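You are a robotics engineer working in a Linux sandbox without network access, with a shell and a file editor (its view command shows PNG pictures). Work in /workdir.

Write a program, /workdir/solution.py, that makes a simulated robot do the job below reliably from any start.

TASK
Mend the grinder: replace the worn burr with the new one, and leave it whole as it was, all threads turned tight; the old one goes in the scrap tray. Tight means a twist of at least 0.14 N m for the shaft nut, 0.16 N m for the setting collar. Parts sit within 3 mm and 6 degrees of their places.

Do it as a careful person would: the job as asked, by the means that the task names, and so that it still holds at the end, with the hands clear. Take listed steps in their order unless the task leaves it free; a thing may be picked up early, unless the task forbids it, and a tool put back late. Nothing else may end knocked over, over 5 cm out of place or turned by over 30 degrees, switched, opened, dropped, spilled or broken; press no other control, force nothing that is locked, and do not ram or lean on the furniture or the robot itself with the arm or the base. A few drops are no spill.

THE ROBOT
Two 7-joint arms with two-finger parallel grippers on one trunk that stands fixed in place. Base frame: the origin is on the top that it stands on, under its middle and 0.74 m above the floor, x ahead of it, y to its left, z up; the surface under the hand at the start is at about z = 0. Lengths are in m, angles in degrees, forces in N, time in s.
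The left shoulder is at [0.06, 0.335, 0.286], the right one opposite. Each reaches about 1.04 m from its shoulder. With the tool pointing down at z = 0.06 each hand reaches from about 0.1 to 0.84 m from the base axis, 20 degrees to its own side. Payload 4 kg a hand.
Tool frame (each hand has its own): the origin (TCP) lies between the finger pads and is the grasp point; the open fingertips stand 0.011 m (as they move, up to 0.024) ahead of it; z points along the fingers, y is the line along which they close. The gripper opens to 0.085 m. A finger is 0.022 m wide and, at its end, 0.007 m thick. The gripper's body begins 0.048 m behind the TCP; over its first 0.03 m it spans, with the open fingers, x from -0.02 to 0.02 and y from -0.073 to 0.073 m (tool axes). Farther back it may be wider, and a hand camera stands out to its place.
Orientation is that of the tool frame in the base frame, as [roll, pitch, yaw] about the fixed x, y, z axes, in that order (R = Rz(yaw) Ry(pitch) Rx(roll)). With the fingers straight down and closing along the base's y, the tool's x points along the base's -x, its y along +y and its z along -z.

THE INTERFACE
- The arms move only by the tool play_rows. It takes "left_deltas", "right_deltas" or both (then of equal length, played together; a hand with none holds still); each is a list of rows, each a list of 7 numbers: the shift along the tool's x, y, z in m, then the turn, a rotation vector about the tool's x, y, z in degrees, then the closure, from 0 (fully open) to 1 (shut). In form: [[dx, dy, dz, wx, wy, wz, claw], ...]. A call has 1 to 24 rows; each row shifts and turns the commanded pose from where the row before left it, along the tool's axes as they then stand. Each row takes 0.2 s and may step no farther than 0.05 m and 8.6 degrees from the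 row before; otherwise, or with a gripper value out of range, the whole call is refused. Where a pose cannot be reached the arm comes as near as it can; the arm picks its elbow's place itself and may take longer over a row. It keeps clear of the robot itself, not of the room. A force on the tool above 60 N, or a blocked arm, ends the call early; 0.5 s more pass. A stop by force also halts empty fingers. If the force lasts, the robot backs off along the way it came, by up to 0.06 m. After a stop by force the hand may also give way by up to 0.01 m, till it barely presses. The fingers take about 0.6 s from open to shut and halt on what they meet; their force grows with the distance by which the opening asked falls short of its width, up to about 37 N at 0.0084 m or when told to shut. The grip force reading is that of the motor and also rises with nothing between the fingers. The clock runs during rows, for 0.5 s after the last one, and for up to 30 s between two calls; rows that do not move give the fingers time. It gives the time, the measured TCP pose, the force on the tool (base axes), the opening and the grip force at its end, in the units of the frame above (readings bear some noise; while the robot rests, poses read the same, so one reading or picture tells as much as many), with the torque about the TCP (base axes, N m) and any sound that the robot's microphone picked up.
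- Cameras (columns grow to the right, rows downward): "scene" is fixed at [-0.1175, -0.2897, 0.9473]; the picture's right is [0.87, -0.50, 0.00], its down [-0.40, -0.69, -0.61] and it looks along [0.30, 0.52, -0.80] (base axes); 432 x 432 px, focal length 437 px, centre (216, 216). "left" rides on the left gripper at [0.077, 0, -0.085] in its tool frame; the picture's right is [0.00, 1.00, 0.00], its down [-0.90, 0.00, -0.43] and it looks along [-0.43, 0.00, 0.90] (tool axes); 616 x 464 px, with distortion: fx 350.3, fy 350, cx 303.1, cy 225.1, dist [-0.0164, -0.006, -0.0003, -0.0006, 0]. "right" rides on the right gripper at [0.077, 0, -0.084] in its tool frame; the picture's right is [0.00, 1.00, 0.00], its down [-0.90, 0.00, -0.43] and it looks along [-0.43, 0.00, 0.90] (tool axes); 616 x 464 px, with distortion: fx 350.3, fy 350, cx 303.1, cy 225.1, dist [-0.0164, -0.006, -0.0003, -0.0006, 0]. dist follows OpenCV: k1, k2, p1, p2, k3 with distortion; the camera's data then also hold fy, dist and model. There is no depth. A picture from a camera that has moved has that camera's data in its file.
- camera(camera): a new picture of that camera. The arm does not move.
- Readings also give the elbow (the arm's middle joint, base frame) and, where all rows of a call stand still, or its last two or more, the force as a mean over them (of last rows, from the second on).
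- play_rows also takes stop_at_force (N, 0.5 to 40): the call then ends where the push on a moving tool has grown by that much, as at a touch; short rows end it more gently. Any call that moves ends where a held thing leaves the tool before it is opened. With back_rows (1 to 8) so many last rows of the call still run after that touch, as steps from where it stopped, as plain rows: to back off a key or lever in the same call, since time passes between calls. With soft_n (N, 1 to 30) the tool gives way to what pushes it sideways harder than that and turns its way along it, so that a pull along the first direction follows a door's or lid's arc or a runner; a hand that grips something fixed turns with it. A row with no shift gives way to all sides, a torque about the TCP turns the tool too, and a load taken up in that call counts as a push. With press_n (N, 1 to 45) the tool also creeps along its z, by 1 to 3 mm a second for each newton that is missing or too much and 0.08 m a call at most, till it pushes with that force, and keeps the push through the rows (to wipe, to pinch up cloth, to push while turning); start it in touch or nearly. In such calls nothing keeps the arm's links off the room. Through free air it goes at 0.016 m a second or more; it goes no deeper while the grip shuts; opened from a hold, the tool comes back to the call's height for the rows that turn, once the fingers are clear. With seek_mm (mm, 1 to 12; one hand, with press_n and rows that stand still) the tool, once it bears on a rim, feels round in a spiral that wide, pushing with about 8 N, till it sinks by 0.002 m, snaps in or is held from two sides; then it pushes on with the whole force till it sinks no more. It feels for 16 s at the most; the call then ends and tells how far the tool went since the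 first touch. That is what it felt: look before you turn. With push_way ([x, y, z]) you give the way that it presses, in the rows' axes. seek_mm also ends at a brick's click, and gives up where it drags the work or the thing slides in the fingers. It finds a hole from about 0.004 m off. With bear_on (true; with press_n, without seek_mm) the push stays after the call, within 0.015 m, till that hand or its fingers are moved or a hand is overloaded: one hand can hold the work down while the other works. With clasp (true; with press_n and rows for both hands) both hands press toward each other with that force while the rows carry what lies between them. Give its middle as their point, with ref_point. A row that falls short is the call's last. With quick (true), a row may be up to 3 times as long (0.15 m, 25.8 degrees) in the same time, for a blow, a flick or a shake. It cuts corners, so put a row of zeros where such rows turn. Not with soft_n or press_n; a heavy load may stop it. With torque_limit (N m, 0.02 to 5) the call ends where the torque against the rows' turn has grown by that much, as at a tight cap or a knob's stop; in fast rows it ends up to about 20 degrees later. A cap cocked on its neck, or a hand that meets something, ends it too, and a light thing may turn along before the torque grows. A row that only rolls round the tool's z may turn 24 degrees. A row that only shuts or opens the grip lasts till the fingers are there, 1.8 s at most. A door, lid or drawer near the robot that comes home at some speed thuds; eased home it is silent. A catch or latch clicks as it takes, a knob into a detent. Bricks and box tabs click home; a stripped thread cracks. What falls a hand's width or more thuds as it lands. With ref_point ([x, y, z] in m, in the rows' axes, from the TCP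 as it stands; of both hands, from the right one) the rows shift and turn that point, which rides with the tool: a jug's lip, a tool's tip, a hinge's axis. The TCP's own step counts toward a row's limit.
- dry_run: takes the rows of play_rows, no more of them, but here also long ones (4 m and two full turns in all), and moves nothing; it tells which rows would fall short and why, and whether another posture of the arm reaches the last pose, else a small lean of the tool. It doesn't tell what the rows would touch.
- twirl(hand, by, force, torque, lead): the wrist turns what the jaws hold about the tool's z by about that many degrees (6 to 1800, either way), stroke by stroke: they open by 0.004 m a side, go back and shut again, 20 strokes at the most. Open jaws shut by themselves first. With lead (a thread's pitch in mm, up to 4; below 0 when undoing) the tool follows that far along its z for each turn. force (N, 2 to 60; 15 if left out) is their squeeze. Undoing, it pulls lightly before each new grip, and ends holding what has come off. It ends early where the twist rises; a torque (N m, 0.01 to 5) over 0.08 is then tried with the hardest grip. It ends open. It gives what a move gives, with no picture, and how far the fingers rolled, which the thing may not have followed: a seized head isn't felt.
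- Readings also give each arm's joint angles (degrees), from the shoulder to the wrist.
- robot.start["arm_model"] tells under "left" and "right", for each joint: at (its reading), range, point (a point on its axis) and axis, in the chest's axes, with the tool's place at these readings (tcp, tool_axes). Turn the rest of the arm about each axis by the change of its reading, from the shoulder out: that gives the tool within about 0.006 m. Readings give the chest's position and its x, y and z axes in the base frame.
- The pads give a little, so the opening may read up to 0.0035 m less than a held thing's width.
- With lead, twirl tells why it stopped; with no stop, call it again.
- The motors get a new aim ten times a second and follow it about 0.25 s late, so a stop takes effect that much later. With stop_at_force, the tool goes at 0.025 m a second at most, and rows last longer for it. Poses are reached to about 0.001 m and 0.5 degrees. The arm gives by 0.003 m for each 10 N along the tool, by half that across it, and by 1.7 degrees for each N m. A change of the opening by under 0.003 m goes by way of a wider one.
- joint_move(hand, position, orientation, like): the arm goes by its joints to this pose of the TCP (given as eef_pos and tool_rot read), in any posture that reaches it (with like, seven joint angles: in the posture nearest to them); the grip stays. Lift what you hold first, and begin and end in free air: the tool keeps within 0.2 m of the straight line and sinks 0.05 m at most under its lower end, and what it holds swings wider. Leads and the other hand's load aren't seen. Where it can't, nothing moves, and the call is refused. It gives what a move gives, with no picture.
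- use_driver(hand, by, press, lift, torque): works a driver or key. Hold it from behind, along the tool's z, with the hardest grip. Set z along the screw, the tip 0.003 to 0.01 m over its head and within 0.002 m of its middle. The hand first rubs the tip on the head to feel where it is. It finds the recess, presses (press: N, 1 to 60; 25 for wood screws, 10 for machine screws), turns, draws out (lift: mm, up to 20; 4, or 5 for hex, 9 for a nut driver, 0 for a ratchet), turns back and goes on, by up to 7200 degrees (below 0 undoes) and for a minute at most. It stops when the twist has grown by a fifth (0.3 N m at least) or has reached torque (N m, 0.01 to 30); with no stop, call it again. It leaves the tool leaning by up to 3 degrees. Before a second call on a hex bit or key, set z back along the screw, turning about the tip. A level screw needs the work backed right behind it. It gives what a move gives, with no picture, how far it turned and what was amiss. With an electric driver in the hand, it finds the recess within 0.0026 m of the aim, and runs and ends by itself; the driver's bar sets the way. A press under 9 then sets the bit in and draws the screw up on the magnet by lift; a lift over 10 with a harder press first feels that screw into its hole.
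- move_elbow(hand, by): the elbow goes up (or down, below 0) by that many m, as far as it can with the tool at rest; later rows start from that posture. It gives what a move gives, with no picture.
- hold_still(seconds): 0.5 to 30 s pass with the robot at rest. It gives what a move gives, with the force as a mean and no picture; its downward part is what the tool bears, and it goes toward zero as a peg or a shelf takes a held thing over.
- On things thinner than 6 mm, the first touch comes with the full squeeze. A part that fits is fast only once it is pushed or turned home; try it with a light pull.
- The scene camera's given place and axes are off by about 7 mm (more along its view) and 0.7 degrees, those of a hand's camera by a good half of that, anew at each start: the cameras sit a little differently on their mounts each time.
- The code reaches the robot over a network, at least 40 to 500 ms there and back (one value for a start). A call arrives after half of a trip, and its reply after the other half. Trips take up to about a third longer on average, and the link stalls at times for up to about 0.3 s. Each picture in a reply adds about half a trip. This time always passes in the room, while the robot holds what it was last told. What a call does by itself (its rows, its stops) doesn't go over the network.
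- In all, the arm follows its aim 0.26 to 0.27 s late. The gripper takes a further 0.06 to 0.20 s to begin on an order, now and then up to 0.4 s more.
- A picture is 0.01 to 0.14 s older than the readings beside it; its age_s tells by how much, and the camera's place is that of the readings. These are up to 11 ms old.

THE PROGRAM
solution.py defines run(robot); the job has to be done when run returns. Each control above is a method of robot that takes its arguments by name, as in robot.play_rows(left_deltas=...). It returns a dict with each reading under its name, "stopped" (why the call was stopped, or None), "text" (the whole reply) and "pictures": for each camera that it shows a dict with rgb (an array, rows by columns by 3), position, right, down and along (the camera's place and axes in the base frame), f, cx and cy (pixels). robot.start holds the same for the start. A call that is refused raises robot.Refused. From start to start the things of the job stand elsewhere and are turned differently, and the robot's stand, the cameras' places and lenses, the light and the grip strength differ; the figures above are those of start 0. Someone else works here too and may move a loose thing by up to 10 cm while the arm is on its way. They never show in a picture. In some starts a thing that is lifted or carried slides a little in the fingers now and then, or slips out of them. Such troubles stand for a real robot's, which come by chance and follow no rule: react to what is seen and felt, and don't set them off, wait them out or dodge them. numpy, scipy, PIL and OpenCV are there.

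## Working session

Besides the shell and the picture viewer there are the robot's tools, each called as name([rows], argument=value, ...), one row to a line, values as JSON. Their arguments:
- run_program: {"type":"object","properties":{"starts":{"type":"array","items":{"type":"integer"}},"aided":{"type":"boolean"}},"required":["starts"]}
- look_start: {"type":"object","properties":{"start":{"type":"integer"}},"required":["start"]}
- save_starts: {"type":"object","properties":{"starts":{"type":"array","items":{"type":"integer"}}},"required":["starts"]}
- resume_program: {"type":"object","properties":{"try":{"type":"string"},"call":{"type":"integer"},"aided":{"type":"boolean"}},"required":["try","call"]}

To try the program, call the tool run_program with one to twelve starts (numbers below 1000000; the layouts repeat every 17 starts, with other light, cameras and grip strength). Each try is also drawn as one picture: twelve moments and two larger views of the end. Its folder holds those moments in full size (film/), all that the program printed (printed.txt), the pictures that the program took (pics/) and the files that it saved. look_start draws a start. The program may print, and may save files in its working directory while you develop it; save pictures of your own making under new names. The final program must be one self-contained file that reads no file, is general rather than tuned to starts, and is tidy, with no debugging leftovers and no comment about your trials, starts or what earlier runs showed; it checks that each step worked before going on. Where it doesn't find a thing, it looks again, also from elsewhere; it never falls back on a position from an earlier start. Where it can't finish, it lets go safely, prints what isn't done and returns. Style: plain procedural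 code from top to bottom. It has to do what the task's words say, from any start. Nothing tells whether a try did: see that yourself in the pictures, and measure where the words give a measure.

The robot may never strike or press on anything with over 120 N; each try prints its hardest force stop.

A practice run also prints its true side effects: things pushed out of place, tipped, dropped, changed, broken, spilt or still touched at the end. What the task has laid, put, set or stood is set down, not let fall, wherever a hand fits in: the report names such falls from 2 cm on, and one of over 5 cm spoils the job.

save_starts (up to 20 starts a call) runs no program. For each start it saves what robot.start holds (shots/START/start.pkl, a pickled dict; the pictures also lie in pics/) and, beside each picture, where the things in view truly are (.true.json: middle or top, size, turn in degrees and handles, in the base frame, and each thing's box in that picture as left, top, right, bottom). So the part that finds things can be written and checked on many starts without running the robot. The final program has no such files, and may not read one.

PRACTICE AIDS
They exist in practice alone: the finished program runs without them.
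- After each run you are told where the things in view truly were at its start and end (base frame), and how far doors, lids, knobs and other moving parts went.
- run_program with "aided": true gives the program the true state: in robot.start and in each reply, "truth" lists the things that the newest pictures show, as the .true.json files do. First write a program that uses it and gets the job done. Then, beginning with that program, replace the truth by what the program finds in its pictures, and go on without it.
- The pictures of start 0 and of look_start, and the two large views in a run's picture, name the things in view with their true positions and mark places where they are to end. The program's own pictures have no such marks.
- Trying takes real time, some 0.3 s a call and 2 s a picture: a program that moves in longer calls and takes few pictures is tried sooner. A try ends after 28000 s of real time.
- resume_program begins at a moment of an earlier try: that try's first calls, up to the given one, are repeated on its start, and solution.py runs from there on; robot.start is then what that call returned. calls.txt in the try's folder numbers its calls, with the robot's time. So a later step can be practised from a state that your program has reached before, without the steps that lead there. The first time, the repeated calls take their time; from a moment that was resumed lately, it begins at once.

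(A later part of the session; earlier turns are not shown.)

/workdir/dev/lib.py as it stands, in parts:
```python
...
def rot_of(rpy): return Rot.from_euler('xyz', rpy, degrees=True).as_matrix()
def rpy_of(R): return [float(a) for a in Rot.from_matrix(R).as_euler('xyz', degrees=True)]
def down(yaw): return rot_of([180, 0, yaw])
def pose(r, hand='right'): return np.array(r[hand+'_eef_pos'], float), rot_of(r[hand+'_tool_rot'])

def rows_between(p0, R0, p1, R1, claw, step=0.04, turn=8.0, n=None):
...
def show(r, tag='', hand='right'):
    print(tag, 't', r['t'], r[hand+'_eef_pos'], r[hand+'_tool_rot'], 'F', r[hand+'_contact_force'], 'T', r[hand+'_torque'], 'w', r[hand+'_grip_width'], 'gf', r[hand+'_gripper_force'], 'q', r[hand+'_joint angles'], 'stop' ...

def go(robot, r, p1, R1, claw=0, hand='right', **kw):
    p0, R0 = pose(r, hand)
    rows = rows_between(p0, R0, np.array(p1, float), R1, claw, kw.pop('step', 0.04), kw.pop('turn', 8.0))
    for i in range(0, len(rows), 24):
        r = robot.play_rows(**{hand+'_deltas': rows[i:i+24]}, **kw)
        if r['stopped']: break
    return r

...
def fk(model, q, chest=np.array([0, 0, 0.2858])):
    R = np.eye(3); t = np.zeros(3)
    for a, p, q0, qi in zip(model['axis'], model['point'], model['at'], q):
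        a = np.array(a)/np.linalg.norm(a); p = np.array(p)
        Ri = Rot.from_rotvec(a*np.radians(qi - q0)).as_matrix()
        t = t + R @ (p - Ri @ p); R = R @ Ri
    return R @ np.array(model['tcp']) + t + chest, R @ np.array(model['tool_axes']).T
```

```bash
cd /workdir; cat >> dev/lib.py <<'EOF'

def leaning(yaw, lean): return rot_of([180, lean, yaw])
EOF
cat > dev/e1.py <<'EOF'
import re
def short(robot, r, xy, z, yaw, lean):
    p0, R0 = pose(r)
    a = np.array([xy[0], xy[1]-0.05, 0.25]); R = leaning(yaw, lean)
    rows = rows_between(p0, R0, a, R, 0, n=1) + rows_between(a, R, np.array([*xy, 0.2]), R, 0, n=1) + rows_between(np.array([*xy, 0.2]), R, np.array([*xy, z]), R, 0, n=1)
    t = robot.dry_run(right_deltas=rows)['text']
    m = re.search(r'row (\d): ([^;]*); short by ([\d.]+)', t)
    return f'{yaw}:' + ('r'+m.group(1) + m.group(2)[-6:].replace(' ','') + m.group(3) if m else 'ok')
def run(robot):
    r = robot.start
    model = r['arm_model']
    q = [-85, 15, 0, 70, 0, 95, -120]
    p, R = fk(model['left'], q)
    r = robot.joint_move(hand='left', position=list(map(float, p)), orientation=rpy_of(R), like=q)
    for yaw in (120, 30, -45):
        r = go(robot, r, [0.22, 0.0, 0.36], down(yaw)); show(r, 'a')
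    for xy in ((0.064, 0.23), (0.114, 0.23), (0.064, 0.13)):
        for lean in (0, 8, 12, 16):
            print(xy, lean, ' '.join(short(robot, r, xy, 0.11, yaw, lean) for yaw in (255, 270, 285, 300, 315, 330, 345)))
    robot.camera(camera='scene')
EOF
cat dev/lib.py dev/e1.py > solution.py
```

```text
(no output)
```

run_program(starts=[8])

```text
start 8: the program ran to its end; ended at 37 s after 89 calls; force stops 0; side effects: none; picture: runs/006_start8/film.png
truly, at the start (base frame, m): new burr middle [0.024, 0.129, 0.013], turned -97.0 degrees; bean throat middle [0.064, 0.23, 0.137], turned -90.0 degrees; setting collar middle [0.064, 0.23, 0.112], turned -90.0 degrees; scrap top [0.17, -0.079, 0.004], turned -114.0 degrees; grinder leaflet middle [0.283, 0.288, 0.133], turned -106.0 degrees; scrap tray middle [0.17, -0.079, 0.014], turned -114.0 degrees
truly, at the end (base frame, m): new burr middle [0.024, 0.129, 0.013], turned -97.0 degrees; bean throat middle [0.064, 0.23, 0.137], turned -90.0 degrees; shaft nut middle [0.064, 0.23, 0.136], turned -90.0 degrees; setting collar middle [0.064, 0.23, 0.112], turned -90.0 degrees; scrap top [0.17, -0.079, 0.004], turned -114.0 degrees; scrap tray middle [0.17, -0.079, 0.014], turned -114.0 degrees; grinder leaflet middle [0.283, 0.288, 0.133], turned -106.0 degrees
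a t 6.8 [0.2198, -0.0019, 0.361] [179.7, 0.1, 119.9] F [0.3, 0.5, 0.1] T [-0.01, -0.01, 0.0] w 0.085 gf 0.1 q [65.9, 6.9, 2.1, 89.1, 0.0, 83.9, 56.1] stop None
a t 10.0 [0.2195, 0.0019, 0.3586] [-180.0, 0.2, 30.0] F [0.4, 0.6, 0.3] T [-0.03, -0.02, -0.01] w 0.085 gf 0.0 q [70.1, 7.6, 7.1, 88.8, -1.0, 83.9, -33.0] stop None
a t 12.8 [0.221, -0.0005, 0.3603] [-179.8, 0.2, -44.9] F [0.5, 0.1, -0.1] T [0.0, -0.02, -0.03] w 0.085 gf 0.0 q [77.7, 7.0, 16.3, 89.4, -2.1, 83.7, -106.2] stop None
(0.064, 0.23) 0 255:r2erarm0.012 270:r2erarm0.01 285:r2erarm0.011 300:r3erarm0.093 315:r2erarm0.004 330:r2erarm0.03 345:r2erarm0.041
(0.064, 0.23) 8 255:ok 270:ok 285:ok 300:ok 315:ok 330:r2erarm0.021 345:r2erarm0.04
(0.064, 0.23) 12 255:ok 270:ok 285:ok 300:ok 315:ok 330:r2erarm0.017 345:r2erarm0.038
(0.064, 0.23) 16 255:ok 270:ok 285:ok 300:ok 315:ok 330:r2erarm0.013 345:r2erarm0.036
(0.114, 0.23) 0 255:ok 270:r3erarm0.093 285:r2erarm0.003 300:r2erarm0.005 315:r2erarm0.005 330:ok 345:r2erarm0.003
(0.114, 0.23) 8 255:ok 270:ok 285:ok 300:ok 315:ok 330:ok 345:ok
(0.114, 0.23) 12 255:ok 270:ok 285:ok 300:ok 315:ok 330:ok 345:ok
(0.114, 0.23) 16 255:ok 270:ok 285:ok 300:ok 315:ok 330:ok 345:ok
(0.064, 0.13) 0 255:ok 270:ok 285:ok 300:ok 315:ok 330:ok 345:ok
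(0.064, 0.13) 8 255:ok 270:ok 285:ok 300:ok 315:ok 330:ok 345:ok
(0.064, 0.13) 12 255:ok 270:ok 285:ok 300:ok 315:ok 330:ok 345:ok
(0.064, 0.13) 16 255:ok 270:ok 285:ok 300:ok 315:ok 330:ok 345:ok
```

```bash
cd /workdir; cat >> dev/lib.py <<'EOF'

LEAN = 10.0
def tip_ahead(w): return 0.011 + np.sqrt(0.057**2 - (w/2 - 0.0055)**2) - 0.0434
def claw_for(w): return float(np.clip(1 - w/0.085, 0, 1))
def tcp_for(pt, yaw, w, lean=LEAN):
    """fingertips' middle at height pt[2]; the pad 5 mm behind the tip on the vertical through pt"""
    R = leaning(yaw, lean)
    return np.array(pt, float) + [0, 0, 0.005*np.cos(np.radians(lean))] - R[:, 2]*(tip_ahead(w) - 0.005), R
def tr(r, *names):
    for t in r.get('truth', []):
        if not names or t['name'] in names: print('    TRUE', t['name'], t.get('centre'), t.get('yaw'), t.get('tilt'))
def err(r, p, R, tag=''):
    p1, R1 = pose(r)
    print(tag, 't', r['t'], 'err mm', ((p1 - p)*1000).round(1), 'deg', Rot.from_matrix(R1 @ R.T).as_rotvec(degrees=True).round(1), 'F', r['right_contact_force'], 'T', r['right_torque'], 'w', r['right_grip_width'], 'gf', r['right_gripper_force'], r['stopped'] or '', flush=True)
EOF
cat > dev/e1.py <<'EOF'
def run(robot):
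    r = robot.start
    model = r['arm_model']
    G = np.array([t['centre'][:2] for t in r['truth'] if t['name'] == 'setting collar'][0])
    q = [-85, 15, 0, 70, 0, 95, -120]
    p, R = fk(model['left'], q)
    r = robot.joint_move(hand='left', position=list(map(float, p)), orientation=rpy_of(R), like=q)
    for yaw in (120, 30, -45):
        r = go(robot, r, [0.22, 0.0, 0.36], down(yaw))
    p, R = tcp_for([*G, 0.20], 300, 0.054)
    r = go(robot, r, p + [0, 0, 0.06], R)
    r = go(robot, r, p, R); err(r, p, R, 'above')
    for i in range(2):
        r = robot.play_rows(right_deltas=[[0,0,0,0,0,0,0]]); err(r, p, R, 'zero')
    r = robot.hold_still(seconds=2); err(r, p, R, 'still')
    for i in range(3):
        r = go(robot, r, p, R); err(r, p, R, 'again')
    for d in (0.0003, 0.0003, 0.0003, 0.001, -0.001, -0.0009):
        r = robot.play_rows(right_deltas=[[0,d,0,0,0,0,0]]); err(r, p, R, f'dy {d}')
    for d in (0.0003, 0.0003, 0.0003, 0.001, -0.001, -0.0009):
        r = robot.play_rows(right_deltas=[[d,0,0,0,0,0,0]]); err(r, p, R, f'dx {d}')
    for c in (0.2, 0.5, 0.8, 1, 0):
        r = robot.play_rows(right_deltas=[[0,0,0,0,0,0,c]]); err(r, p, R, f'claw {c}')
    robot.camera(camera='right')
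    p, R = tcp_for([*G, 0.139], 300, 0.054)
    r = go(robot, r, p, R, stop_at_force=5); err(r, p, R, 'down')
    r = robot.play_rows(right_deltas=[[0,0,0,0,0,0,1]]); err(r, p, R, 'shut')
    robot.camera(camera='right')
    for i in range(6):
        r = robot.play_rows(right_deltas=[[*map(float, R.T @ [0, 0, 0.002]),0,0,0,1]]); err(r, p, R, 'up')
    r = go(robot, r, p + [0, 0, 0.05], R, 1); err(r, p, R, 'up')
    tr(robot.camera(camera='right'))
EOF
cat dev/lib.py dev/e1.py > solution.py
```

```text
(no output)
```

run_program(starts=[0], aided=true)

```text
start 0: the program ran to its end; ended at 48 s after 41 calls; force stops 0; side effects: gr throat is still touched; picture: runs/007_start0/film.png
truly, at the start (base frame, m): new burr middle [0.043, 0.11, 0.013], turned -110.0 degrees; bean throat middle [0.164, 0.23, 0.137], turned -90.0 degrees; shaft nut middle [0.164, 0.23, 0.136], turned -90.0 degrees; setting collar middle [0.164, 0.23, 0.112], turned -90.0 degrees; scrap top [0.197, -0.072, 0.004], turned -87.0 degrees; grinder leaflet middle [0.358, 0.356, 0.133], turned -80.0 degrees; scrap tray middle [0.197, -0.072, 0.014], turned -87.0 degrees
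truly, at the end (base frame, m): new burr middle [0.043, 0.11, 0.013], turned -110.0 degrees; feed worm middle [0.164, 0.23, 0.124], turned -90.0 degrees; grinding ring middle [0.164, 0.23, 0.106], turned -90.0 degrees; bean throat middle [0.165, 0.23, 0.188], turned -90.0 degrees; shaft nut middle [0.164, 0.23, 0.136], turned -90.0 degrees; setting collar middle [0.164, 0.23, 0.112], turned -90.0 degrees; worn burr middle [0.164, 0.23, 0.105], turned -90.0 degrees; grinder leaflet middle [0.358, 0.356, 0.133], turned -80.0 degrees; scrap tray middle [0.197, -0.072, 0.014], turned -87.0 degrees
  0.1 -0.2] F [-0.4, 0.0, 0.8] T [0.0, -0.01, -0.02] w 0.0852 gf 0.0 
dx 0.001 t 30.1 err mm [ 0.9 -1.   0.5] deg [ 0.   0.1 -0.2] F [0.5, 0.1, 0.1] T [0.03, -0.02, 0.01] w 0.0852 gf 0.1 
dx -0.001 t 30.9 err mm [-0.3 -0.5  0.7] deg [ 0.   0.1 -0.2] F [-0.2, -0.4, 0.4] T [0.01, -0.02, 0.0] w 0.0852 gf 0.1 
dx -0.0009 t 31.7 err mm [-0.1 -0.5  0.5] deg [ 0.   0.1 -0.2] F [0.8, 0.2, 1.0] T [0.02, 0.01, -0.02] w 0.0852 gf 0.0 
claw 0.2 t 32.9 err mm [0.2 0.1 1. ] deg [ 0.   0.1 -0.2] F [-0.4, 0.7, 0.8] T [0.0, -0.04, 0.01] w 0.0685 gf 0.1 
claw 0.5 t 34.1 err mm [0.2 0.1 0.9] deg [ 0.   0.1 -0.2] F [-0.3, 0.3, 0.1] T [-0.07, -0.01, 0.01] w 0.0424 gf 0.1 
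claw 0.8 t 35.1 err mm [0.2 0.1 0.9] deg [ 0.   0.1 -0.2] F [0.7, 0.5, 0.3] T [0.0, 0.02, 0.01] w 0.0174 gf 0.0 
claw 1 t 36.1 err mm [0.2 0.1 0.8] deg [ 0.   0.1 -0.2] F [0.0, -0.5, 0.1] T [-0.02, -0.01, 0.01] w 0.0 gf 28.3 
claw 0 t 37.5 err mm [0.2 0.1 0.8] deg [ 0.   0.1 -0.2] F [-0.1, 0.0, -0.6] T [0.03, 0.01, -0.01] w 0.0851 gf 0.1 
down t 40.7 err mm [-0.9  0.2 -0.6] deg [0.  0.1 0.3] F [0.1, -0.6, -0.2] T [0.02, -0.03, -0.02] w 0.0851 gf 0.1 
shut t 42.5 err mm [-0.9  0.1 -0.2] deg [-0.   0.2  0.3] F [0.8, 0.1, 0.0] T [0.01, 0.03, -0.03] w 0.0536 gf 36.4 
up t 43.4 err mm [-1.  -0.2  1.9] deg [0.  0.1 0.3] F [0.3, 0.1, 1.3] T [0.0, 0.02, -0.01] w 0.0536 gf 36.5 
up t 44.1 err mm [-0.9 -0.1  3.8] deg [0.  0.1 0.3] F [0.5, -0.2, 0.2] T [0.02, 0.0, 0.02] w 0.0536 gf 36.8 
up t 45.0 err mm [-1.3  0.2  6.2] deg [-0.   0.2  0.3] F [-0.3, -0.4, -0.1] T [0.02, -0.02, -0.03] w 0.0536 gf 36.4 
up t 45.8 err mm [-0.9  0.2  8.2] deg [0.  0.1 0.3] F [0.5, -0.2, -0.9] T [0.02, -0.03, -0.02] w 0.0536 gf 36.7 
up t 46.5 err mm [-1.   0.1 10.3] deg [0.  0.1 0.3] F [0.3, -0.4, -0.2] T [0.02, -0.02, -0.01] w 0.0536 gf 36.7 
up t 47.4 err mm [-0.1 -0.4 12.3] deg [0.  0.1 0.2] F [0.7, 0.6, 0.5] T [0.0, -0.02, -0.01] w 0.0536 gf 36.3 
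up t 48.1 err mm [-1.1  0.1 49.9] deg [ 0.1 -0.5 -0.2] F [-0.3, -0.7, -1.0] T [0.03, 0.02, 0.01] w 0.0536 gf 36.5 
    TRUE new burr [0.043, 0.11, 0.013] -110.0 0
    TRUE feed worm [0.164, 0.23, 0.124] -90.0 0
    TRUE grinding ring [0.164, 0.23, 0.106] -90.0 0
    TRUE bean throat [0.164, 0.23, 0.188] -90.0 1
    TRUE shaft nut [0.164, 0.23, 0.136] -90.0 0
    TRUE setting collar [0.164, 0.23, 0.112] -90.0 0
    TRUE worn burr [0.164, 0.23, 0.105] -90.0 0
    TRUE scrap None -87.0 None
    TRUE grinder leaflet [0.358, 0.356, 0.133] -80.0 0
    TRUE scrap tray [0.197, -0.072, 0.014] -87.0 0
```

```bash
cd /workdir; cat runs/007*/printed.txt | cut -c1-230 | head -24
```

```text
above t 15.6 err mm [-1.4  0.3 -0.3] deg [ 0.   0.1 -0.2] F [0.0, 0.9, 0.3] T [-0.01, 0.03, 0.02] w 0.0852 gf 0.1 
zero t 16.4 err mm [-0.8 -0.2 -0.6] deg [ 0.   0.1 -0.2] F [-0.3, 1.3, 1.1] T [0.0, 0.0, 0.02] w 0.0852 gf 0.0 
zero t 17.2 err mm [-0.8 -0.2 -0.5] deg [ 0.   0.1 -0.2] F [0.3, 1.5, -0.5] T [0.03, 0.02, -0.02] w 0.0852 gf 0.1 
still t 19.7 err mm [-0.8 -0.2 -0.5] deg [ 0.   0.1 -0.2] F [-0.5, -0.3, -0.3] T [-0.02, 0.0, -0.01] w 0.0852 gf 0.2 
again t 20.5 err mm [-0.7 -0.3  0.4] deg [0.  0.1 0.3] F [0.9, -0.5, 0.6] T [0.05, 0.0, 0.01] w 0.0852 gf 0.1 
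again t 21.3 err mm [ 0.3  0.2 -0.4] deg [-0.2 -0.2 -0.1] F [0.1, 0.6, -0.8] T [-0.02, -0.04, 0.03] w 0.0852 gf 0.1 
again t 22.1 err mm [0.6 0.3 0.6] deg [ 0.   0.1 -0.2] F [-1.1, -0.1, 0.6] T [-0.01, -0.01, 0.0] w 0.0852 gf 0.1 
dy 0.0003 t 22.9 err mm [-1.1  0.   0.6] deg [ 0.   0.1 -0.2] F [-0.3, -0.6, -0.1] T [0.04, 0.0, 0.0] w 0.0852 gf 0.1 
dy 0.0003 t 23.7 err mm [-0.9 -0.1  0.7] deg [ 0.   0.1 -0.2] F [0.6, -0.8, 0.1] T [0.0, -0.02, 0.0] w 0.0852 gf 0.1 
dy 0.0003 t 24.5 err mm [-0.9 -0.1  0.7] deg [ 0.   0.1 -0.2] F [-1.0, 0.2, 0.7] T [-0.01, -0.01, -0.01] w 0.0852 gf 0.0 
dy 0.001 t 25.3 err mm [-2.4 -0.7  0.4] deg [ 0.   0.1 -0.2] F [0.4, -0.3, -0.8] T [-0.02, 0.0, -0.05] w 0.0852 gf 0.1 
dy -0.001 t 26.2 err mm [-0.7  0.1  0.5] deg [ 0.   0.1 -0.2] F [0.2, -1.0, 0.4] T [-0.01, 0.01, 0.0] w 0.0852 gf 0.1 
dy -0.0009 t 27.0 err mm [-0.8  0.1  0.4] deg [ 0.   0.1 -0.2] F [-0.6, -0.2, 0.0] T [0.02, 0.01, -0.01] w 0.0852 gf 0.1 
dx 0.0003 t 27.8 err mm [-0.1 -0.7  0.2] deg [ 0.   0.1 -0.2] F [-1.0, -0.6, 0.1] T [-0.01, 0.0, 0.0] w 0.0852 gf 0.0 
dx 0.0003 t 28.6 err mm [-0.2 -0.6  0.4] deg [ 0.   0.1 -0.2] F [0.9, -0.7, 0.2] T [0.0, 0.01, -0.01] w 0.0852 gf 0.0 
dx 0.0003 t 29.4 err mm [-0.2 -0.6  0.3] deg [ 0.   0.1 -0.2] F [-0.4, 0.0, 0.8] T [0.0, -0.01, -0.02] w 0.0852 gf 0.0 
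dx 0.001 t 30.1 err mm [ 0.9 -1.   0.5] deg [ 0.   0.1 -0.2] F [0.5, 0.1, 0.1] T [0.03, -0.02, 0.01] w 0.0852 gf 0.1 
dx -0.001 t 30.9 err mm [-0.3 -0.5  0.7] deg [ 0.   0.1 -0.2] F [-0.2, -0.4, 0.4] T [0.01, -0.02, 0.0] w 0.0852 gf 0.1 
dx -0.0009 t 31.7 err mm [-0.1 -0.5  0.5] deg [ 0.   0.1 -0.2] F [0.8, 0.2, 1.0] T [0.02, 0.01, -0.02] w 0.0852 gf 0.0 
claw 0.2 t 32.9 err mm [0.2 0.1 1. ] deg [ 0.   0.1 -0.2] F [-0.4, 0.7, 0.8] T [0.0, -0.04, 0.01] w 0.0685 gf 0.1 
claw 0.5 t 34.1 err mm [0.2 0.1 0.9] deg [ 0.   0.1 -0.2] F [-0.3, 0.3, 0.1] T [-0.07, -0.01, 0.01] w 0.0424 gf 0.1 
claw 0.8 t 35.1 err mm [0.2 0.1 0.9] deg [ 0.   0.1 -0.2] F [0.7, 0.5, 0.3] T [0.0, 0.02, 0.01] w 0.0174 gf 0.0 
claw 1 t 36.1 err mm [0.2 0.1 0.8] deg [ 0.   0.1 -0.2] F [0.0, -0.5, 0.1] T [-0.02, -0.01, 0.01] w 0.0 gf 28.3 
claw 0 t 37.5 err mm [0.2 0.1 0.8] deg [ 0.   0.1 -0.2] F [-0.1, 0.0, -0.6] T [0.03, 0.01, -0.01] w 0.0851 gf 0.1 
```

```bash
cd /workdir; cat runs/007*/calls.txt | sed -n '8,12p;40,41p'; cat > dev/e1.py <<'EOF'
def run(robot):
    r = robot.start
    p, R = pose(r)
    rng = np.random.default_rng(0)
    c = p.copy()
    for i in range(24):
        t = p + rng.uniform(-0.02, 0.02, 3)*(i % 2 == 0) + [0, 0, 0.02*(i % 2 == 0)]
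        rows = rows_between(c, R, t, R, 1, step=0.02 if i < 12 else 0.004); c = t
        r = robot.play_rows(right_deltas=rows)
        if i % 2: 
            err(r, t, R, 'rel')
            if i > 6: r = robot.hold_still(seconds=0.5); err(r, t, R, '   still')
    # contact: press the throat sideways/down on the table
    t = np.array([0.33, -0.1, 0.2]); r = go(robot, r, t, R, 1)
    t = np.array([0.33, -0.1, 0.06]); r = go(robot, r, t, R, 1)
    r = go(robot, r, t - [0, 0, 0.04], R, 1, stop_at_force=4); err(r, t, R, 'touch'); print(r['text'][:200])
    for i in range(3):
        r = robot.play_rows(right_deltas=[[*map(float, R.T @ [0, 0, -0.001]),0,0,0,1]]); err(r, t, R, 'push')
    for i in range(3):
        r = robot.play_rows(right_deltas=[[0,0,0,0,0,0,1]]*3); err(r, t, R, 'zero')
    for i in range(5):
        r = robot.play_rows(right_deltas=[[*map(float, R.T @ [0, 0, 0.001]),0,0,0,1]]); err(r, t, R, 'up')
    tr(robot.camera(camera='right'), 'bean throat')
EOF
cat dev/lib.py dev/e1.py > solution.py
```

```text
8 17.2 s play_rows
9 19.7 s hold_still
10 20.5 s play_rows
11 21.3 s play_rows
12 22.1 s play_rows
40 48.1 s play_rows
41 48.2 s camera
```

resume_program(try="007_start0", call=40, aided=true)

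```text
start 0: the program ran to its end; ended at 109 s after 48 calls; force stops 0; side effects: gr throat is still touched; picture: runs/008_start0/film.png
truly, at the start (base frame, m): new burr middle [0.043, 0.11, 0.013], turned -110.0 degrees; bean throat middle [0.164, 0.23, 0.137], turned -90.0 degrees; shaft nut middle [0.164, 0.23, 0.136], turned -90.0 degrees; setting collar middle [0.164, 0.23, 0.112], turned -90.0 degrees; scrap top [0.197, -0.072, 0.004], turned -87.0 degrees; grinder leaflet middle [0.358, 0.356, 0.133], turned -80.0 degrees; scrap tray middle [0.197, -0.072, 0.014], turned -87.0 degrees
truly, at the end (base frame, m): new burr middle [0.043, 0.11, 0.013], turned -110.0 degrees; feed worm middle [0.164, 0.23, 0.124], turned -90.0 degrees; grinding ring middle [0.164, 0.23, 0.106], turned -90.0 degrees; bean throat middle [0.329, -0.098, 0.018], turned -91.0 degrees; shaft nut middle [0.164, 0.23, 0.136], turned -90.0 degrees; setting collar middle [0.164, 0.23, 0.112], turned -90.0 degrees; scrap top [0.197, -0.072, 0.004], turned -87.0 degrees; scrap tray middle [0.197, -0.072, 0.014], turned -87.0 degrees
0.01, 0.01, -0.01] w 0.0536 gf 36.9 
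rel t 82.7 err mm [-0.1 -0.2 -1.2] deg [-0.   0.1  0. ] F [0.1, 0.6, 0.3] T [-0.02, -0.02, -0.01] w 0.0536 gf 36.7 
   still t 83.8 err mm [-0.1 -0.3 -0.7] deg [0. 0. 0.] F [0.0, -0.6, -0.9] T [0.01, -0.01, -0.01] w 0.0536 gf 36.3 
rel t 86.6 err mm [-0.4  0.4 -1. ] deg [0. 0. 0.] F [-1.3, 0.5, -0.1] T [0.0, -0.02, 0.02] w 0.0536 gf 36.8 
   still t 87.7 err mm [-0.5  0.5 -0.9] deg [0. 0. 0.] F [-0.3, -0.1, -0.5] T [0.0, 0.01, 0.02] w 0.0536 gf 36.6 
rel t 91.7 err mm [ 0.5  0.3 -0.8] deg [0. 0. 0.] F [0.3, 0.5, 0.0] T [0.0, -0.03, 0.01] w 0.0536 gf 36.4 
   still t 92.7 err mm [ 0.5  0.5 -0.8] deg [0. 0. 0.] F [-0.1, -0.4, -0.6] T [0.01, -0.02, -0.04] w 0.0536 gf 36.5 
touch t 98.7 err mm [ -0.6  -0.3 -23.2] deg [0. 0. 0.] F [0.2, 0.5, -0.1] T [0.03, 0.0, 0.02] w 0.0536 gf 37.0 stopped in row 1 (right hand): the force on the tool changed by as much as was asked; the commanded pose now lies on the row's line, as far along as the tool got
t: 98.7
left_eef_pos: [0.0982, 0.7504, 0.4101]
left_tool_rot: [-179.7, 0.0, -155.1]
left_contact_force: [-0.3, 0.0, 0.3]
left_torque: [0.03, 0.02, 0.03]
left_grip_width: 0.0852
left_gripper_force: 0.0
push t 99.5 err mm [ -0.6  -0.3 -23.2] deg [0.1 0.1 0. ] F [-0.6, -1.0, 3.3] T [0.02, 0.05, 0.0] w 0.0536 gf 36.9 
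push t 100.3 err mm [ -0.6  -0.3 -23.2] deg [0.1 0.1 0. ] F [0.4, -0.2, 2.2] T [-0.03, 0.03, 0.01] w 0.0536 gf 36.7 
push t 101.1 err mm [ -0.6  -0.3 -23.2] deg [0.  0.1 0. ] F [0.3, -0.5, 6.2] T [0.0, 0.03, -0.03] w 0.0536 gf 35.8 
zero t 102.3 err mm [ -0.6  -0.3 -23.2] deg [0.1 0.1 0. ] F [-1.1, -0.4, 5.7] T [-0.03, 0.04, 0.0] w 0.0536 gf 36.6 
zero t 103.5 err mm [ -0.5  -0.3 -23.2] deg [0.1 0.1 0. ] F [-0.1, -1.0, 4.8] T [-0.04, 0.08, 0.0] w 0.0536 gf 36.9 
zero t 104.7 err mm [ -0.5  -0.3 -23.2] deg [0.1 0.1 0. ] F [-0.9, 0.3, 6.1] T [-0.03, 0.06, 0.0] w 0.0536 gf 36.9 
up t 105.5 err mm [ -0.5  -0.3 -23.2] deg [0.1 0.1 0. ] F [0.4, -0.2, 2.6] T [0.04, 0.02, 0.0] w 0.0536 gf 36.8 
up t 106.3 err mm [ -0.6  -0.3 -23.2] deg [0. 0. 0.] F [0.0, 0.1, -0.1] T [0.01, 0.03, -0.03] w 0.0536 gf 36.9 
up t 107.1 err mm [ -0.5  -0.3 -22.3] deg [0. 0. 0.] F [-0.2, 0.9, -0.4] T [0.01, -0.01, 0.0] w 0.0536 gf 36.5 
up t 107.9 err mm [ -0.7  -0.1 -21. ] deg [0. 0. 0.] F [-0.3, 0.4, -0.2] T [-0.02, 0.01, -0.02] w 0.0536 gf 36.3 
up t 108.7 err mm [ -0.6   0.  -19.9] deg [0. 0. 0.] F [0.2, -0.7, 0.1] T [0.0, 0.01, 0.0] w 0.0536 gf 36.9 
    TRUE bean throat [0.329, -0.098, 0.018] -91.0 0
```

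```bash
cd /workdir; cat runs/008*/printed.txt | cut -c1-70 | head -18
```

```text
rel t 49.2 err mm [ 0.4 -0.4 -0.7] deg [0. 0. 0.] F [0.3, 0.7, 0.9] T 
rel t 51.2 err mm [-0.2  0.4 -1. ] deg [0. 0. 0.] F [1.1, -0.2, -1.1] 
rel t 53.2 err mm [-0.3  1.   0.4] deg [-0.  -0.   0.1] F [0.1, -0.6, 
rel t 54.8 err mm [ 0.   0.5 -0.1] deg [0. 0. 0.] F [0.8, 0.5, -0.8] T
   still t 55.8 err mm [-0.1  0.4  0.1] deg [0. 0. 0.] F [0.4, -0.4, -
rel t 58.2 err mm [ 0.4  0.1 -1.3] deg [0. 0. 0.] F [-0.5, -0.5, -0.5]
   still t 59.3 err mm [ 0.5 -0.1 -0.6] deg [0. 0. 0.] F [0.1, -0.8, -
rel t 60.9 err mm [ 0.3  0.4 -0.6] deg [0. 0. 0.] F [0.5, -0.4, -1.2] 
   still t 62.0 err mm [ 0.   0.5 -0.8] deg [0. 0. 0.] F [-0.3, -0.8, 
rel t 67.5 err mm [-0.4  0.6  0. ] deg [0. 0. 0.] F [0.2, -0.1, 0.3] T
   still t 68.6 err mm [-0.3  0.6 -0.1] deg [0. 0. 0.] F [0.1, 0.1, -0
rel t 71.8 err mm [ 0.3 -0.1 -1. ] deg [0. 0. 0.] F [0.1, 0.8, -0.7] T
   still t 72.9 err mm [ 0.5 -0.2 -0.7] deg [0. 0. 0.] F [0.4, 0.3, -0
rel t 78.1 err mm [ 0.2 -0.2 -0.6] deg [0. 0. 0.] F [0.0, -0.1, -1.2] 
   still t 79.1 err mm [ 0.2 -0.1 -0.4] deg [0. 0. 0.] F [0.6, -0.3, -
rel t 82.7 err mm [-0.1 -0.2 -1.2] deg [-0.   0.1  0. ] F [0.1, 0.6, 0
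   still t 83.8 err mm [-0.1 -0.3 -0.7] deg [0. 0. 0.] F [0.0, -0.6, -
rel t 86.6 err mm [-0.4  0.4 -1. ] deg [0. 0. 0.] F [-1.3, 0.5, -0.1] 
```

```bash
cd /workdir; cat >> dev/lib.py <<'EOF'

class H: pass
def init(robot):
    H.robot = robot; H.r = robot.start; H.p, H.R = pose(H.r)
    H.claw = 1 if H.r['right_gripper_force'] > 10 else claw_for(H.r['right_grip_width'])
def play(poses, **kw):
    """poses: list of (p, R, claw), one per row"""
    for i in range(0, len(poses), 24):
        rows = []; p, R = H.p, H.R
        for p1, R1, c in poses[i:i+24]:
            rows += rows_between(p, R, p1, R1, c, n=1); p, R = p1, R1
        H.r = H.robot.play_rows(right_deltas=rows, **kw)
        H.p, H.R, H.claw = p, R, c
        if H.r['stopped']:
            H.p, H.R = pose(H.r); break
    return H.r
def line(p1, R1=None, claw=None, step=0.04, turn=8):
    R1 = H.R if R1 is None else R1; claw = H.claw if claw is None else claw
    p1 = np.array(p1, float); rv = Rot.from_matrix(H.R.T @ R1).as_rotvec()
    n = max(1, int(np.ceil(np.linalg.norm(p1 - H.p)/step)), int(np.ceil(np.degrees(np.linalg.norm(rv))/turn)))
    return [(H.p + (p1 - H.p)*i/n, H.R @ Rot.from_rotvec(rv*i/n).as_matrix(), claw) for i in range(1, n+1)]
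def mv(p1, R1=None, claw=None, step=0.04, **kw): return play(line(p1, R1, claw, step), **kw)
def grip(c): return play([(H.p, H.R, c)])
def arc(G, deg, dz=0, claw=None, per=8):
    n = int(np.ceil(abs(deg)/per)); c = np.array([G[0], G[1], 0]); claw = H.claw if claw is None else claw
    out = []
    for i in range(1, n+1):
        Z = Rot.from_euler('z', deg*i/n, degrees=True).as_matrix()
        out.append((c + Z @ (H.p - c) + [0, 0, dz*i/n], Z @ H.R, claw))
    return out
def e(tag): err(H.r, H.p, H.R, tag)
def pic(*names): tr(H.robot.camera(camera='right'), *names)
EOF
cat > dev/e1.py <<'EOF'
def run(robot):
    init(robot); G = (0.164, 0.23)
    mv(H.p - [0, 0, 0.004]); grip(0); mv(H.p + [0, 0, 0.2])
    p, R = tcp_for([*G, 0.17], 285, 0.059); mv(p, R); pic('none')
    p, R = tcp_for([*G, 0.106], 285, 0.059); mv(p, R, stop_at_force=6); e('down')
    for k in range(30):
        grip(1)
        if k < 2: e('shut')
        if k == 0:
            for j in range(4):
                play(arc(G, 2)); e(' first')
            play(arc(G, 52, 0.0015))
        else: play(arc(G, 60, 0.0015))
        e(f'stroke {k}'); tr(H.r, 'setting collar')
        if pose(H.r)[0][2] > H.p[2] - 0.0007 and H.r['right_contact_force'][2] > -2.5:
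            mv(H.p + [0, 0, 0.002]); e('pull')
            if H.r['right_contact_force'][2] > -3: break
        grip(claw_for(0.07)); play(arc(G, -60, p[2] - H.p[2]))
    mv(H.p + [0, 0, 0.06], stop_at_force=8); e('up'); pic('setting collar')
EOF
cat dev/lib.py dev/e1.py > solution.py
```

```text
(no output)
```

resume_program(try="008_start0", call=87, aided=true)

```text
start 0: the program ran to its end; ended at 179 s after 44 calls; force stops 0; side effects: gr collar is still touched; picture: runs/009_start0/film.png
truly, at the start (base frame, m): new burr middle [0.043, 0.11, 0.013], turned -110.0 degrees; bean throat middle [0.164, 0.23, 0.137], turned -90.0 degrees; shaft nut middle [0.164, 0.23, 0.136], turned -90.0 degrees; setting collar middle [0.164, 0.23, 0.112], turned -90.0 degrees; scrap top [0.197, -0.072, 0.004], turned -87.0 degrees; grinder leaflet middle [0.358, 0.356, 0.133], turned -80.0 degrees; scrap tray middle [0.197, -0.072, 0.014], turned -87.0 degrees
truly, at the end (base frame, m): new burr middle [0.043, 0.11, 0.013], turned -110.0 degrees; feed worm middle [0.164, 0.23, 0.124], turned -90.0 degrees; grinding ring middle [0.164, 0.23, 0.106], turned -90.0 degrees; shaft nut middle [0.164, 0.23, 0.136], turned -90.0 degrees; setting collar middle [0.164, 0.23, 0.115], turned 34.0 degrees; scrap top [0.197, -0.072, 0.004], turned -87.0 degrees; grinder leaflet middle [0.358, 0.356, 0.133], turned -80.0 degrees; scrap tray middle [0.197, -0.072, 0.014], turned -87.0 degrees
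[-0.1 -0.  -0.4] F [0.7, -1.9, 0.1] T [-0.01, -0.01, -0.32] w 0.0591 gf 36.7 
 first t 121.3 err mm [ 0.1 -0.1 -0.9] deg [-0.1 -0.  -0.7] F [2.6, -1.5, 1.1] T [-0.01, 0.03, -0.25] w 0.0591 gf 36.6 
 first t 122.1 err mm [ 0.1 -0.1 -0.9] deg [-0.1 -0.  -0.6] F [2.4, -2.4, 0.3] T [0.03, -0.04, -0.32] w 0.0591 gf 36.0 
 first t 122.9 err mm [ 0.1 -0.  -0.9] deg [-0.1 -0.  -0.4] F [2.3, -1.9, 0.1] T [0.03, 0.03, -0.32] w 0.0591 gf 36.5 
stroke 0 t 124.9 err mm [ 0.   0.1 -1.9] deg [-0.1 -0.2  0.2] F [3.3, -1.3, -0.6] T [0.04, 0.01, 0.01] w 0.0591 gf 36.5 
    TRUE setting collar [0.164, 0.23, 0.112] -30.0 0
shut t 129.7 err mm [-0.2  0.4 -0. ] deg [-0.1 -0.2 -0. ] F [2.7, 1.4, 0.3] T [-0.03, -0.01, 0.0] w 0.0592 gf 36.5 
stroke 1 t 131.8 err mm [-0.4  0.1 -1.4] deg [ 0.1 -0.2  0.1] F [1.9, -2.0, -2.2] T [0.03, 0.0, -0.02] w 0.0592 gf 36.5 
    TRUE setting collar [0.164, 0.23, 0.113] 30.0 0
stroke 2 t 139.3 err mm [-1.   0.2 -0.7] deg [ 0.1 -0.3  0.3] F [3.9, -1.0, -0.3] T [0.03, 0.02, 0.01] w 0.0591 gf 36.4 
    TRUE setting collar [0.164, 0.23, 0.113] 91.0 0
stroke 3 t 146.6 err mm [-1.7  0.3 -1.4] deg [ 0.2 -0.1  0.1] F [0.3, -2.6, 0.1] T [0.58, -0.22, 0.01] w 0.0584 gf 36.5 
    TRUE setting collar [0.164, 0.23, 0.113] 152.0 0
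stroke 4 t 153.7 err mm [-2.1  0.3 -1.5] deg [-0.  -0.4  0.3] F [0.7, -3.7, -0.6] T [0.47, -0.19, 0.0] w 0.0593 gf 36.4 
    TRUE setting collar [0.164, 0.23, 0.114] -148.0 0
stroke 5 t 161.0 err mm [-2.1  0.7 -1. ] deg [ 0.1 -0.2  0.3] F [1.5, -3.1, -1.7] T [0.25, -0.23, 0.02] w 0.0586 gf 36.6 
    TRUE setting collar [0.164, 0.23, 0.114] -87.0 0
stroke 6 t 168.6 err mm [-3.   0.9 -0.4] deg [ 0.2 -0.1  0.4] F [-0.7, -5.5, 2.0] T [0.63, -0.25, 0.0] w 0.0579 gf 36.7 
    TRUE setting collar [0.164, 0.23, 0.114] -26.0 0
pull t 169.4 err mm [-3.   0.9 -2.5] deg [ 0.  -0.   0.2] F [-0.1, -5.4, -4.8] T [0.62, -0.23, 0.06] w 0.0579 gf 36.9 
stroke 7 t 177.3 err mm [-2.7  0.7 -0.1] deg [ 0.  -0.2 -0. ] F [1.9, -3.2, -0.8] T [0.08, -0.02, -0.02] w 0.0591 gf 36.7 
    TRUE setting collar [0.164, 0.23, 0.115] 35.0 0
pull t 178.1 err mm [-2.7  0.7 -2.1] deg [ 0.  -0.2 -0. ] F [2.5, -1.9, -2.5] T [0.14, -0.04, -0.01] w 0.0591 gf 36.1 
up t 179.2 err mm [0. 0. 0.] deg [0. 0. 0.] F [0.8, -1.8, 0.3] T [0.02, -0.04, 0.05] w 0.0591 gf 36.7 stopped in row 1 (right hand): the force on the tool changed by as much as was asked; the commanded pose now lies on the row's line, as far along as the tool got
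    TRUE setting collar [0.164, 0.23, 0.115] 34.0 0
```

```bash
cd /workdir; cat > dev/e1.py <<'EOF'
def run(robot):
    init(robot); G = (0.164, 0.23)
    p, R = tcp_for([*G, 0.17], 285, 0.059); mv(p, R); e('start')
    for k in range(6):
        play(arc(G, 60, 0.0015)); e('air fw'); print('     ', H.r['right_joint angles'])
        play(arc(G, -60, -0.0015)); e('air bk'); print('     ', H.r['right_joint angles'])
    p, R = tcp_for([*G, 0.106], 285, 0.059); mv(p, R); e('down')
    for k in range(5):
        grip(1); e('shut')
        play(arc(G, 60, 0.0015)); e(f'stroke {k}')
        grip(claw_for(0.07)); e('open'); play(arc(G, -60, p[2] - H.p[2])); e('back')
EOF
cat dev/lib.py dev/e1.py > solution.py; sed -n '88,96p' runs/009*/calls.txt
```

```text
88 109.2 s play_rows
89 110.4 s play_rows
90 112.0 s play_rows
91 114.7 s play_rows
92 114.8 s camera
93 118.0 s play_rows
94 119.7 s play_rows
95 120.5 s play_rows
96 121.3 s play_rows
```

resume_program(try="009_start0", call=91)

```text
start 0: the program ran to its end; ended at 181 s after 34 calls; force stops 0; side effects: none; picture: runs/010_start0/film.png
truly, at the start (base frame, m): new burr middle [0.043, 0.11, 0.013], turned -110.0 degrees; bean throat middle [0.164, 0.23, 0.137], turned -90.0 degrees; shaft nut middle [0.164, 0.23, 0.136], turned -90.0 degrees; setting collar middle [0.164, 0.23, 0.112], turned -90.0 degrees; scrap top [0.197, -0.072, 0.004], turned -87.0 degrees; grinder leaflet middle [0.358, 0.356, 0.133], turned -80.0 degrees; scrap tray middle [0.197, -0.072, 0.014], turned -87.0 degrees
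truly, at the end (base frame, m): new burr middle [0.043, 0.11, 0.013], turned -110.0 degrees; feed worm middle [0.164, 0.23, 0.124], turned -90.0 degrees; grinding ring middle [0.164, 0.23, 0.106], turned -90.0 degrees; bean throat middle [0.328, -0.098, 0.015], turned -91.0 degrees; shaft nut middle [0.164, 0.23, 0.136], turned -90.0 degrees; setting collar middle [0.164, 0.23, 0.114], turned -146.0 degrees; grinder leaflet middle [0.358, 0.356, 0.133], turned -80.0 degrees; scrap tray middle [0.197, -0.072, 0.014], turned -87.0 degrees
  [88.3, 34.9, 19.0, 82.3, -19.1, 56.9, -139.2]
down t 142.9 err mm [-0.9  2.2  1.3] deg [ 0.2 -0.  -0.1] F [-0.2, 0.2, -0.8] T [0.02, 0.0, 0.01] w 0.0852 gf 0.0 
shut t 144.6 err mm [-0.5  1.8  1.6] deg [ 0.2 -0.  -0.2] F [0.0, 0.5, 0.0] T [0.02, -0.05, 0.02] w 0.0586 gf 36.4 
stroke 0 t 147.0 err mm [-1.9  0.5  0.4] deg [ 0.1 -0.1  0.1] F [-1.1, -3.9, -0.1] T [0.13, -0.02, -0.02] w 0.0581 gf 36.1 
open t 148.0 err mm [-1.1  1.8  1.9] deg [ 0.2 -0.1  0.1] F [0.1, 0.4, -0.1] T [0.02, 0.01, 0.0] w 0.071 gf 0.1 
back t 150.2 err mm [-1.5  1.8  1.8] deg [ 0.1  0.1 -0.4] F [0.5, -0.2, -0.2] T [-0.02, 0.01, 0.01] w 0.071 gf 0.1 
shut t 151.7 err mm [-0.6  2.4  2.6] deg [ 0.1 -0.2 -0.4] F [3.2, 1.4, 1.4] T [-0.02, 0.07, 0.03] w 0.0593 gf 37.3 
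stroke 1 t 153.9 err mm [-2.3  0.8  1.4] deg [ 0.1 -0.  -0. ] F [1.7, -5.1, 1.2] T [0.14, -0.04, 0.01] w 0.0593 gf 36.8 
open t 155.3 err mm [-2.4  0.7  1.4] deg [ 0.2 -0.1  0.2] F [-0.3, 0.3, -0.3] T [0.02, 0.0, 0.0] w 0.07 gf 0.0 
back t 157.5 err mm [-1.3  2.6  2.5] deg [ 0.1  0.  -0.3] F [-0.6, 0.6, -0.1] T [-0.02, -0.01, 0.03] w 0.07 gf 0.1 
shut t 159.2 err mm [-0.8  2.6  2.9] deg [ 0.2 -0.1 -0.3] F [1.9, 1.2, 2.4] T [-0.08, 0.02, 0.02] w 0.059 gf 36.7 
stroke 2 t 161.5 err mm [-2.9  0.6  1.7] deg [ 0.1 -0.   0.1] F [0.6, -3.9, 1.3] T [0.05, -0.02, -0.02] w 0.059 gf 36.0 
open t 163.4 err mm [-2.9  0.6  1.7] deg [ 0.1 -0.   0.2] F [-1.3, 0.3, 0.2] T [0.01, 0.0, 0.02] w 0.0702 gf 0.0 
back t 165.6 err mm [-2.2  2.4  1.7] deg [ 0.1 -0.1 -0.2] F [0.6, 0.6, 0.1] T [0.01, 0.01, 0.0] w 0.0702 gf 0.0 
shut t 167.3 err mm [-0.9  3.1  2.4] deg [ 0.2 -0.5 -0.4] F [2.2, -0.7, 1.9] T [0.22, -0.13, 0.03] w 0.0585 gf 36.9 
stroke 3 t 169.5 err mm [-3.1  1.   1.3] deg [ 0.3 -0.2  0.1] F [-0.7, -5.0, -0.4] T [-0.03, -0.02, -0.04] w 0.0581 gf 36.8 
open t 171.5 err mm [-3.1  1.   1.3] deg [ 0.3 -0.2  0.2] F [0.4, 0.1, 0.9] T [0.01, -0.04, 0.02] w 0.0704 gf 0.0 
back t 173.7 err mm [-2.7  3.4  1.9] deg [ 0.  -0.  -0.5] F [0.0, 0.6, -0.9] T [-0.02, -0.02, -0.01] w 0.0704 gf 0.0 
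shut t 175.4 err mm [-1.   3.9  2.6] deg [ 0.2 -0.3 -0.4] F [2.9, 0.6, 1.1] T [-0.08, 0.04, 0.05] w 0.059 gf 36.8 
stroke 4 t 177.6 err mm [-3.9  1.1  1.7] deg [ 0.3  0.  -0.1] F [-0.9, -4.3, -0.4] T [0.01, -0.01, -0.01] w 0.059 gf 36.5 
open t 179.0 err mm [-3.9  1.1  1.7] deg [0.3 0.  0. ] F [0.1, -0.6, -0.2] T [0.0, -0.02, 0.01] w 0.07 gf 0.1 
back t 181.2 err mm [-2.8  4.1  2.8] deg [-0.2 -0.1 -0.4] F [0.0, -1.4, -0.3] T [0.02, -0.04, -0.04] w 0.07 gf 0.1
```

```bash
cd /workdir; cat runs/010*/printed.txt | cut -c1-75 | head -27
```

```text
start t 115.5 err mm [ 0.3  0.3 -0. ] deg [-0.   0.1 -0.3] F [0.6, 0.2, -0.
air fw t 117.7 err mm [-0.1 -0.1  0.9] deg [ 0.  -0.3 -0.4] F [-0.2, 0.3, -
      [75.8, 40.3, 3.7, 70.2, -12.9, 70.3, -83.8]
air bk t 119.9 err mm [0.3 0.7 0.7] deg [-0.  -0.  -0.3] F [-0.1, 0.6, 0.4]
      [88.5, 35.0, 19.8, 82.3, -19.7, 57.1, -138.5]
air fw t 122.1 err mm [0.  0.1 1. ] deg [-0.2 -0.3 -0.1] F [0.5, 0.0, 0.8] 
      [75.3, 40.5, 2.9, 69.8, -12.3, 70.6, -84.0]
air bk t 124.3 err mm [0.1 0.8 1.6] deg [-0.   0.1 -0.4] F [-0.1, -0.3, -0.
      [88.9, 35.0, 20.5, 82.2, -20.2, 57.5, -138.2]
air fw t 126.5 err mm [-0.1  0.1  1. ] deg [ 0.  -0.3  0.1] F [0.2, 0.2, 0.
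      [75.7, 40.4, 3.5, 70.0, -12.8, 70.3, -83.5]
air bk t 128.7 err mm [-0.2  0.7  0.5] deg [ 0.  -0.1 -0.1] F [0.9, 0.4, -0
      [88.5, 34.9, 19.7, 82.4, -19.6, 57.0, -138.4]
air fw t 130.9 err mm [-1.2  1.   1.3] deg [ 0.2 -0.3  0.1] F [0.6, -0.5, 0
      [75.3, 40.3, 2.7, 70.1, -12.3, 70.1, -83.8]
air bk t 133.1 err mm [-0.8  1.5  1.4] deg [ 0.1  0.1 -0.4] F [0.1, -0.1, 0
      [88.9, 35.0, 20.5, 82.2, -20.3, 57.3, -138.2]
air fw t 135.3 err mm [-1.4  1.3  1.4] deg [ 0.2 -0.3  0. ] F [0.3, -0.2, 0
      [75.8, 40.3, 3.5, 70.2, -12.9, 70.1, -83.6]
air bk t 137.5 err mm [-1.2  1.7  1.8] deg [ 0.2  0.1 -0.3] F [0.7, 0.4, -0
      [88.6, 34.9, 19.7, 82.3, -19.7, 57.1, -138.7]
air fw t 139.7 err mm [-1.7  1.7  1.8] deg [ 0.1 -0.2 -0.2] F [-0.5, 0.1, 0
      [75.5, 40.4, 2.9, 69.9, -12.4, 70.2, -84.3]
air bk t 141.9 err mm [-2.2  2.2  1.8] deg [ 0.2 -0.  -0.3] F [0.7, -0.2, -
      [88.3, 34.9, 19.0, 82.3, -19.1, 56.9, -139.2]
down t 142.9 err mm [-0.9  2.2  1.3] deg [ 0.2 -0.  -0.1] F [-0.2, 0.2, -0.
shut t 144.6 err mm [-0.5  1.8  1.6] deg [ 0.2 -0.  -0.2] F [0.0, 0.5, 0.0]
```

```bash
cd /workdir; python3 - <<'EOF'
s=open('dev/lib.py').read()
s=s.replace("""            H.p, H.R = pose(H.r); break
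    return H.r""","""            H.p, H.R = pose(H.r); break
        pm, Rm = pose(H.r)
        f = Rm.T @ H.r['right_contact_force']
        H.e = (pm - H.p, Rot.from_matrix(Rm @ H.R.T).as_rotvec(degrees=True))
        H.p = H.p + 0.4*(pm - Rm @ (f*[0.00015, 0.00015, 0.0003]) - H.p)
        H.R = Rot.from_rotvec(0.4*(H.e[1] - 1.7*np.array(H.r['right_torque'])), degrees=True).as_matrix() @ H.R
    return H.r""")
s=s.replace("def e(tag): err(H.r, H.p, H.R, tag)","""def e(tag, p=None):
    r = H.r
    print(tag, 't', r['t'], r['right_eef_pos'], 'e', (H.e[0]*1000).round(1), H.e[1].round(1), 'F', r['right_contact_force'], 'T', r['right_torque'], 'w', r['right_grip_width'], (r['stopped'] or '')[:90], r.get('sound', ''), flush=True)
def swing(G, z, w, y0, y1, claw, dz=0, per=8):
    n = max(1, int(np.ceil(abs(y1 - y0)/per)))
    return [(*tcp_for([G[0], G[1], z + dz*i/n], y0 + (y1 - y0)*i/n, w), claw) for i in range(1, n+1)]""")
s=s.replace("H.robot = robot;","H.robot = robot; H.e = (np.zeros(3), np.zeros(3));")
open('dev/lib.py','w').write(s)
EOF
cat > dev/parts.py <<'EOF'
def unscrew(G, z, w, name):
    Y0, Y1 = 285, 345
    for k in range(40):
        grip(1)
        play(swing(G, z, w, Y0, Y1, 1, 0.001))
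        mv(H.p + [0, 0, 0.0025]); e(f'pull {k}'); tr(H.r, name)
        if H.r['right_contact_force'][2] > -3.5:
            mv(H.p + [0, 0, 0.002]); e('  pull more')
            if H.r['right_contact_force'][2] > -3.5: return True
        play(line(*tcp_for([*G, z + 0.001], Y1, w))); grip(claw_for(w + 0.01)); play(swing(G, z, w, Y1, Y0, H.claw))
def park(xy, zt, w, yaw):
    mv([*H.p[:2], 0.24])
    p, R = tcp_for([*xy, zt], yaw, w)
    mv([*p[:2], 0.24], R); mv(p + [0, 0, 0.01]); mv(p - [0, 0, 0.006], stop_at_force=3); e('touch')
    grip(claw_for(w + 0.02)); mv(H.p + [0, 0, 0.04]); pic('none'); mv([*H.p[:2], 0.24])
def onto(G, z, w, yaw=285, gap=0.02):
    p, R = tcp_for([*G, z], yaw, w)
    mv([*p[:2], 0.24], R, claw_for(w + gap)); mv([*p[:2], 0.185]); pic('none'); mv(p, stop_at_force=6); e('down')
EOF
cat > dev/e1.py <<'EOF'
def run(robot):
    init(robot); G = (0.164, 0.23)
    unscrew(G, 0.106, 0.059, 'setting collar')
    mv(H.p + [0, 0, 0.06], step=0.01); e('up'); pic('setting collar')
    park((0.33, -0.19), 0.106 - 0.098, 0.059, 345)
    onto(G, 0.107, 0.044); grip(1); e('ring'); pic('grinding ring')
    for i in range(3): mv(H.p + [0, 0, 0.002]); e('up')
    mv(H.p + [0, 0, 0.05], step=0.01); e('up'); pic('grinding ring')
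    park((0.33, -0.01), 0.107 - 0.092, 0.044, 285)
    onto(G, 0.1325, 0.019); grip(1); e('nut'); pic('shaft nut')
    for y in range(285, 315, 3): play(swing(G, 0.1325, 0.019, y, y + 3, 1)); e(f'  {y+3}'); tr(H.r, 'shaft nut')
EOF
cat dev/lib.py dev/parts.py dev/e1.py > solution.py; tail -1 runs/010*/calls.txt
```

```text
125 181.2 s play_rows
```

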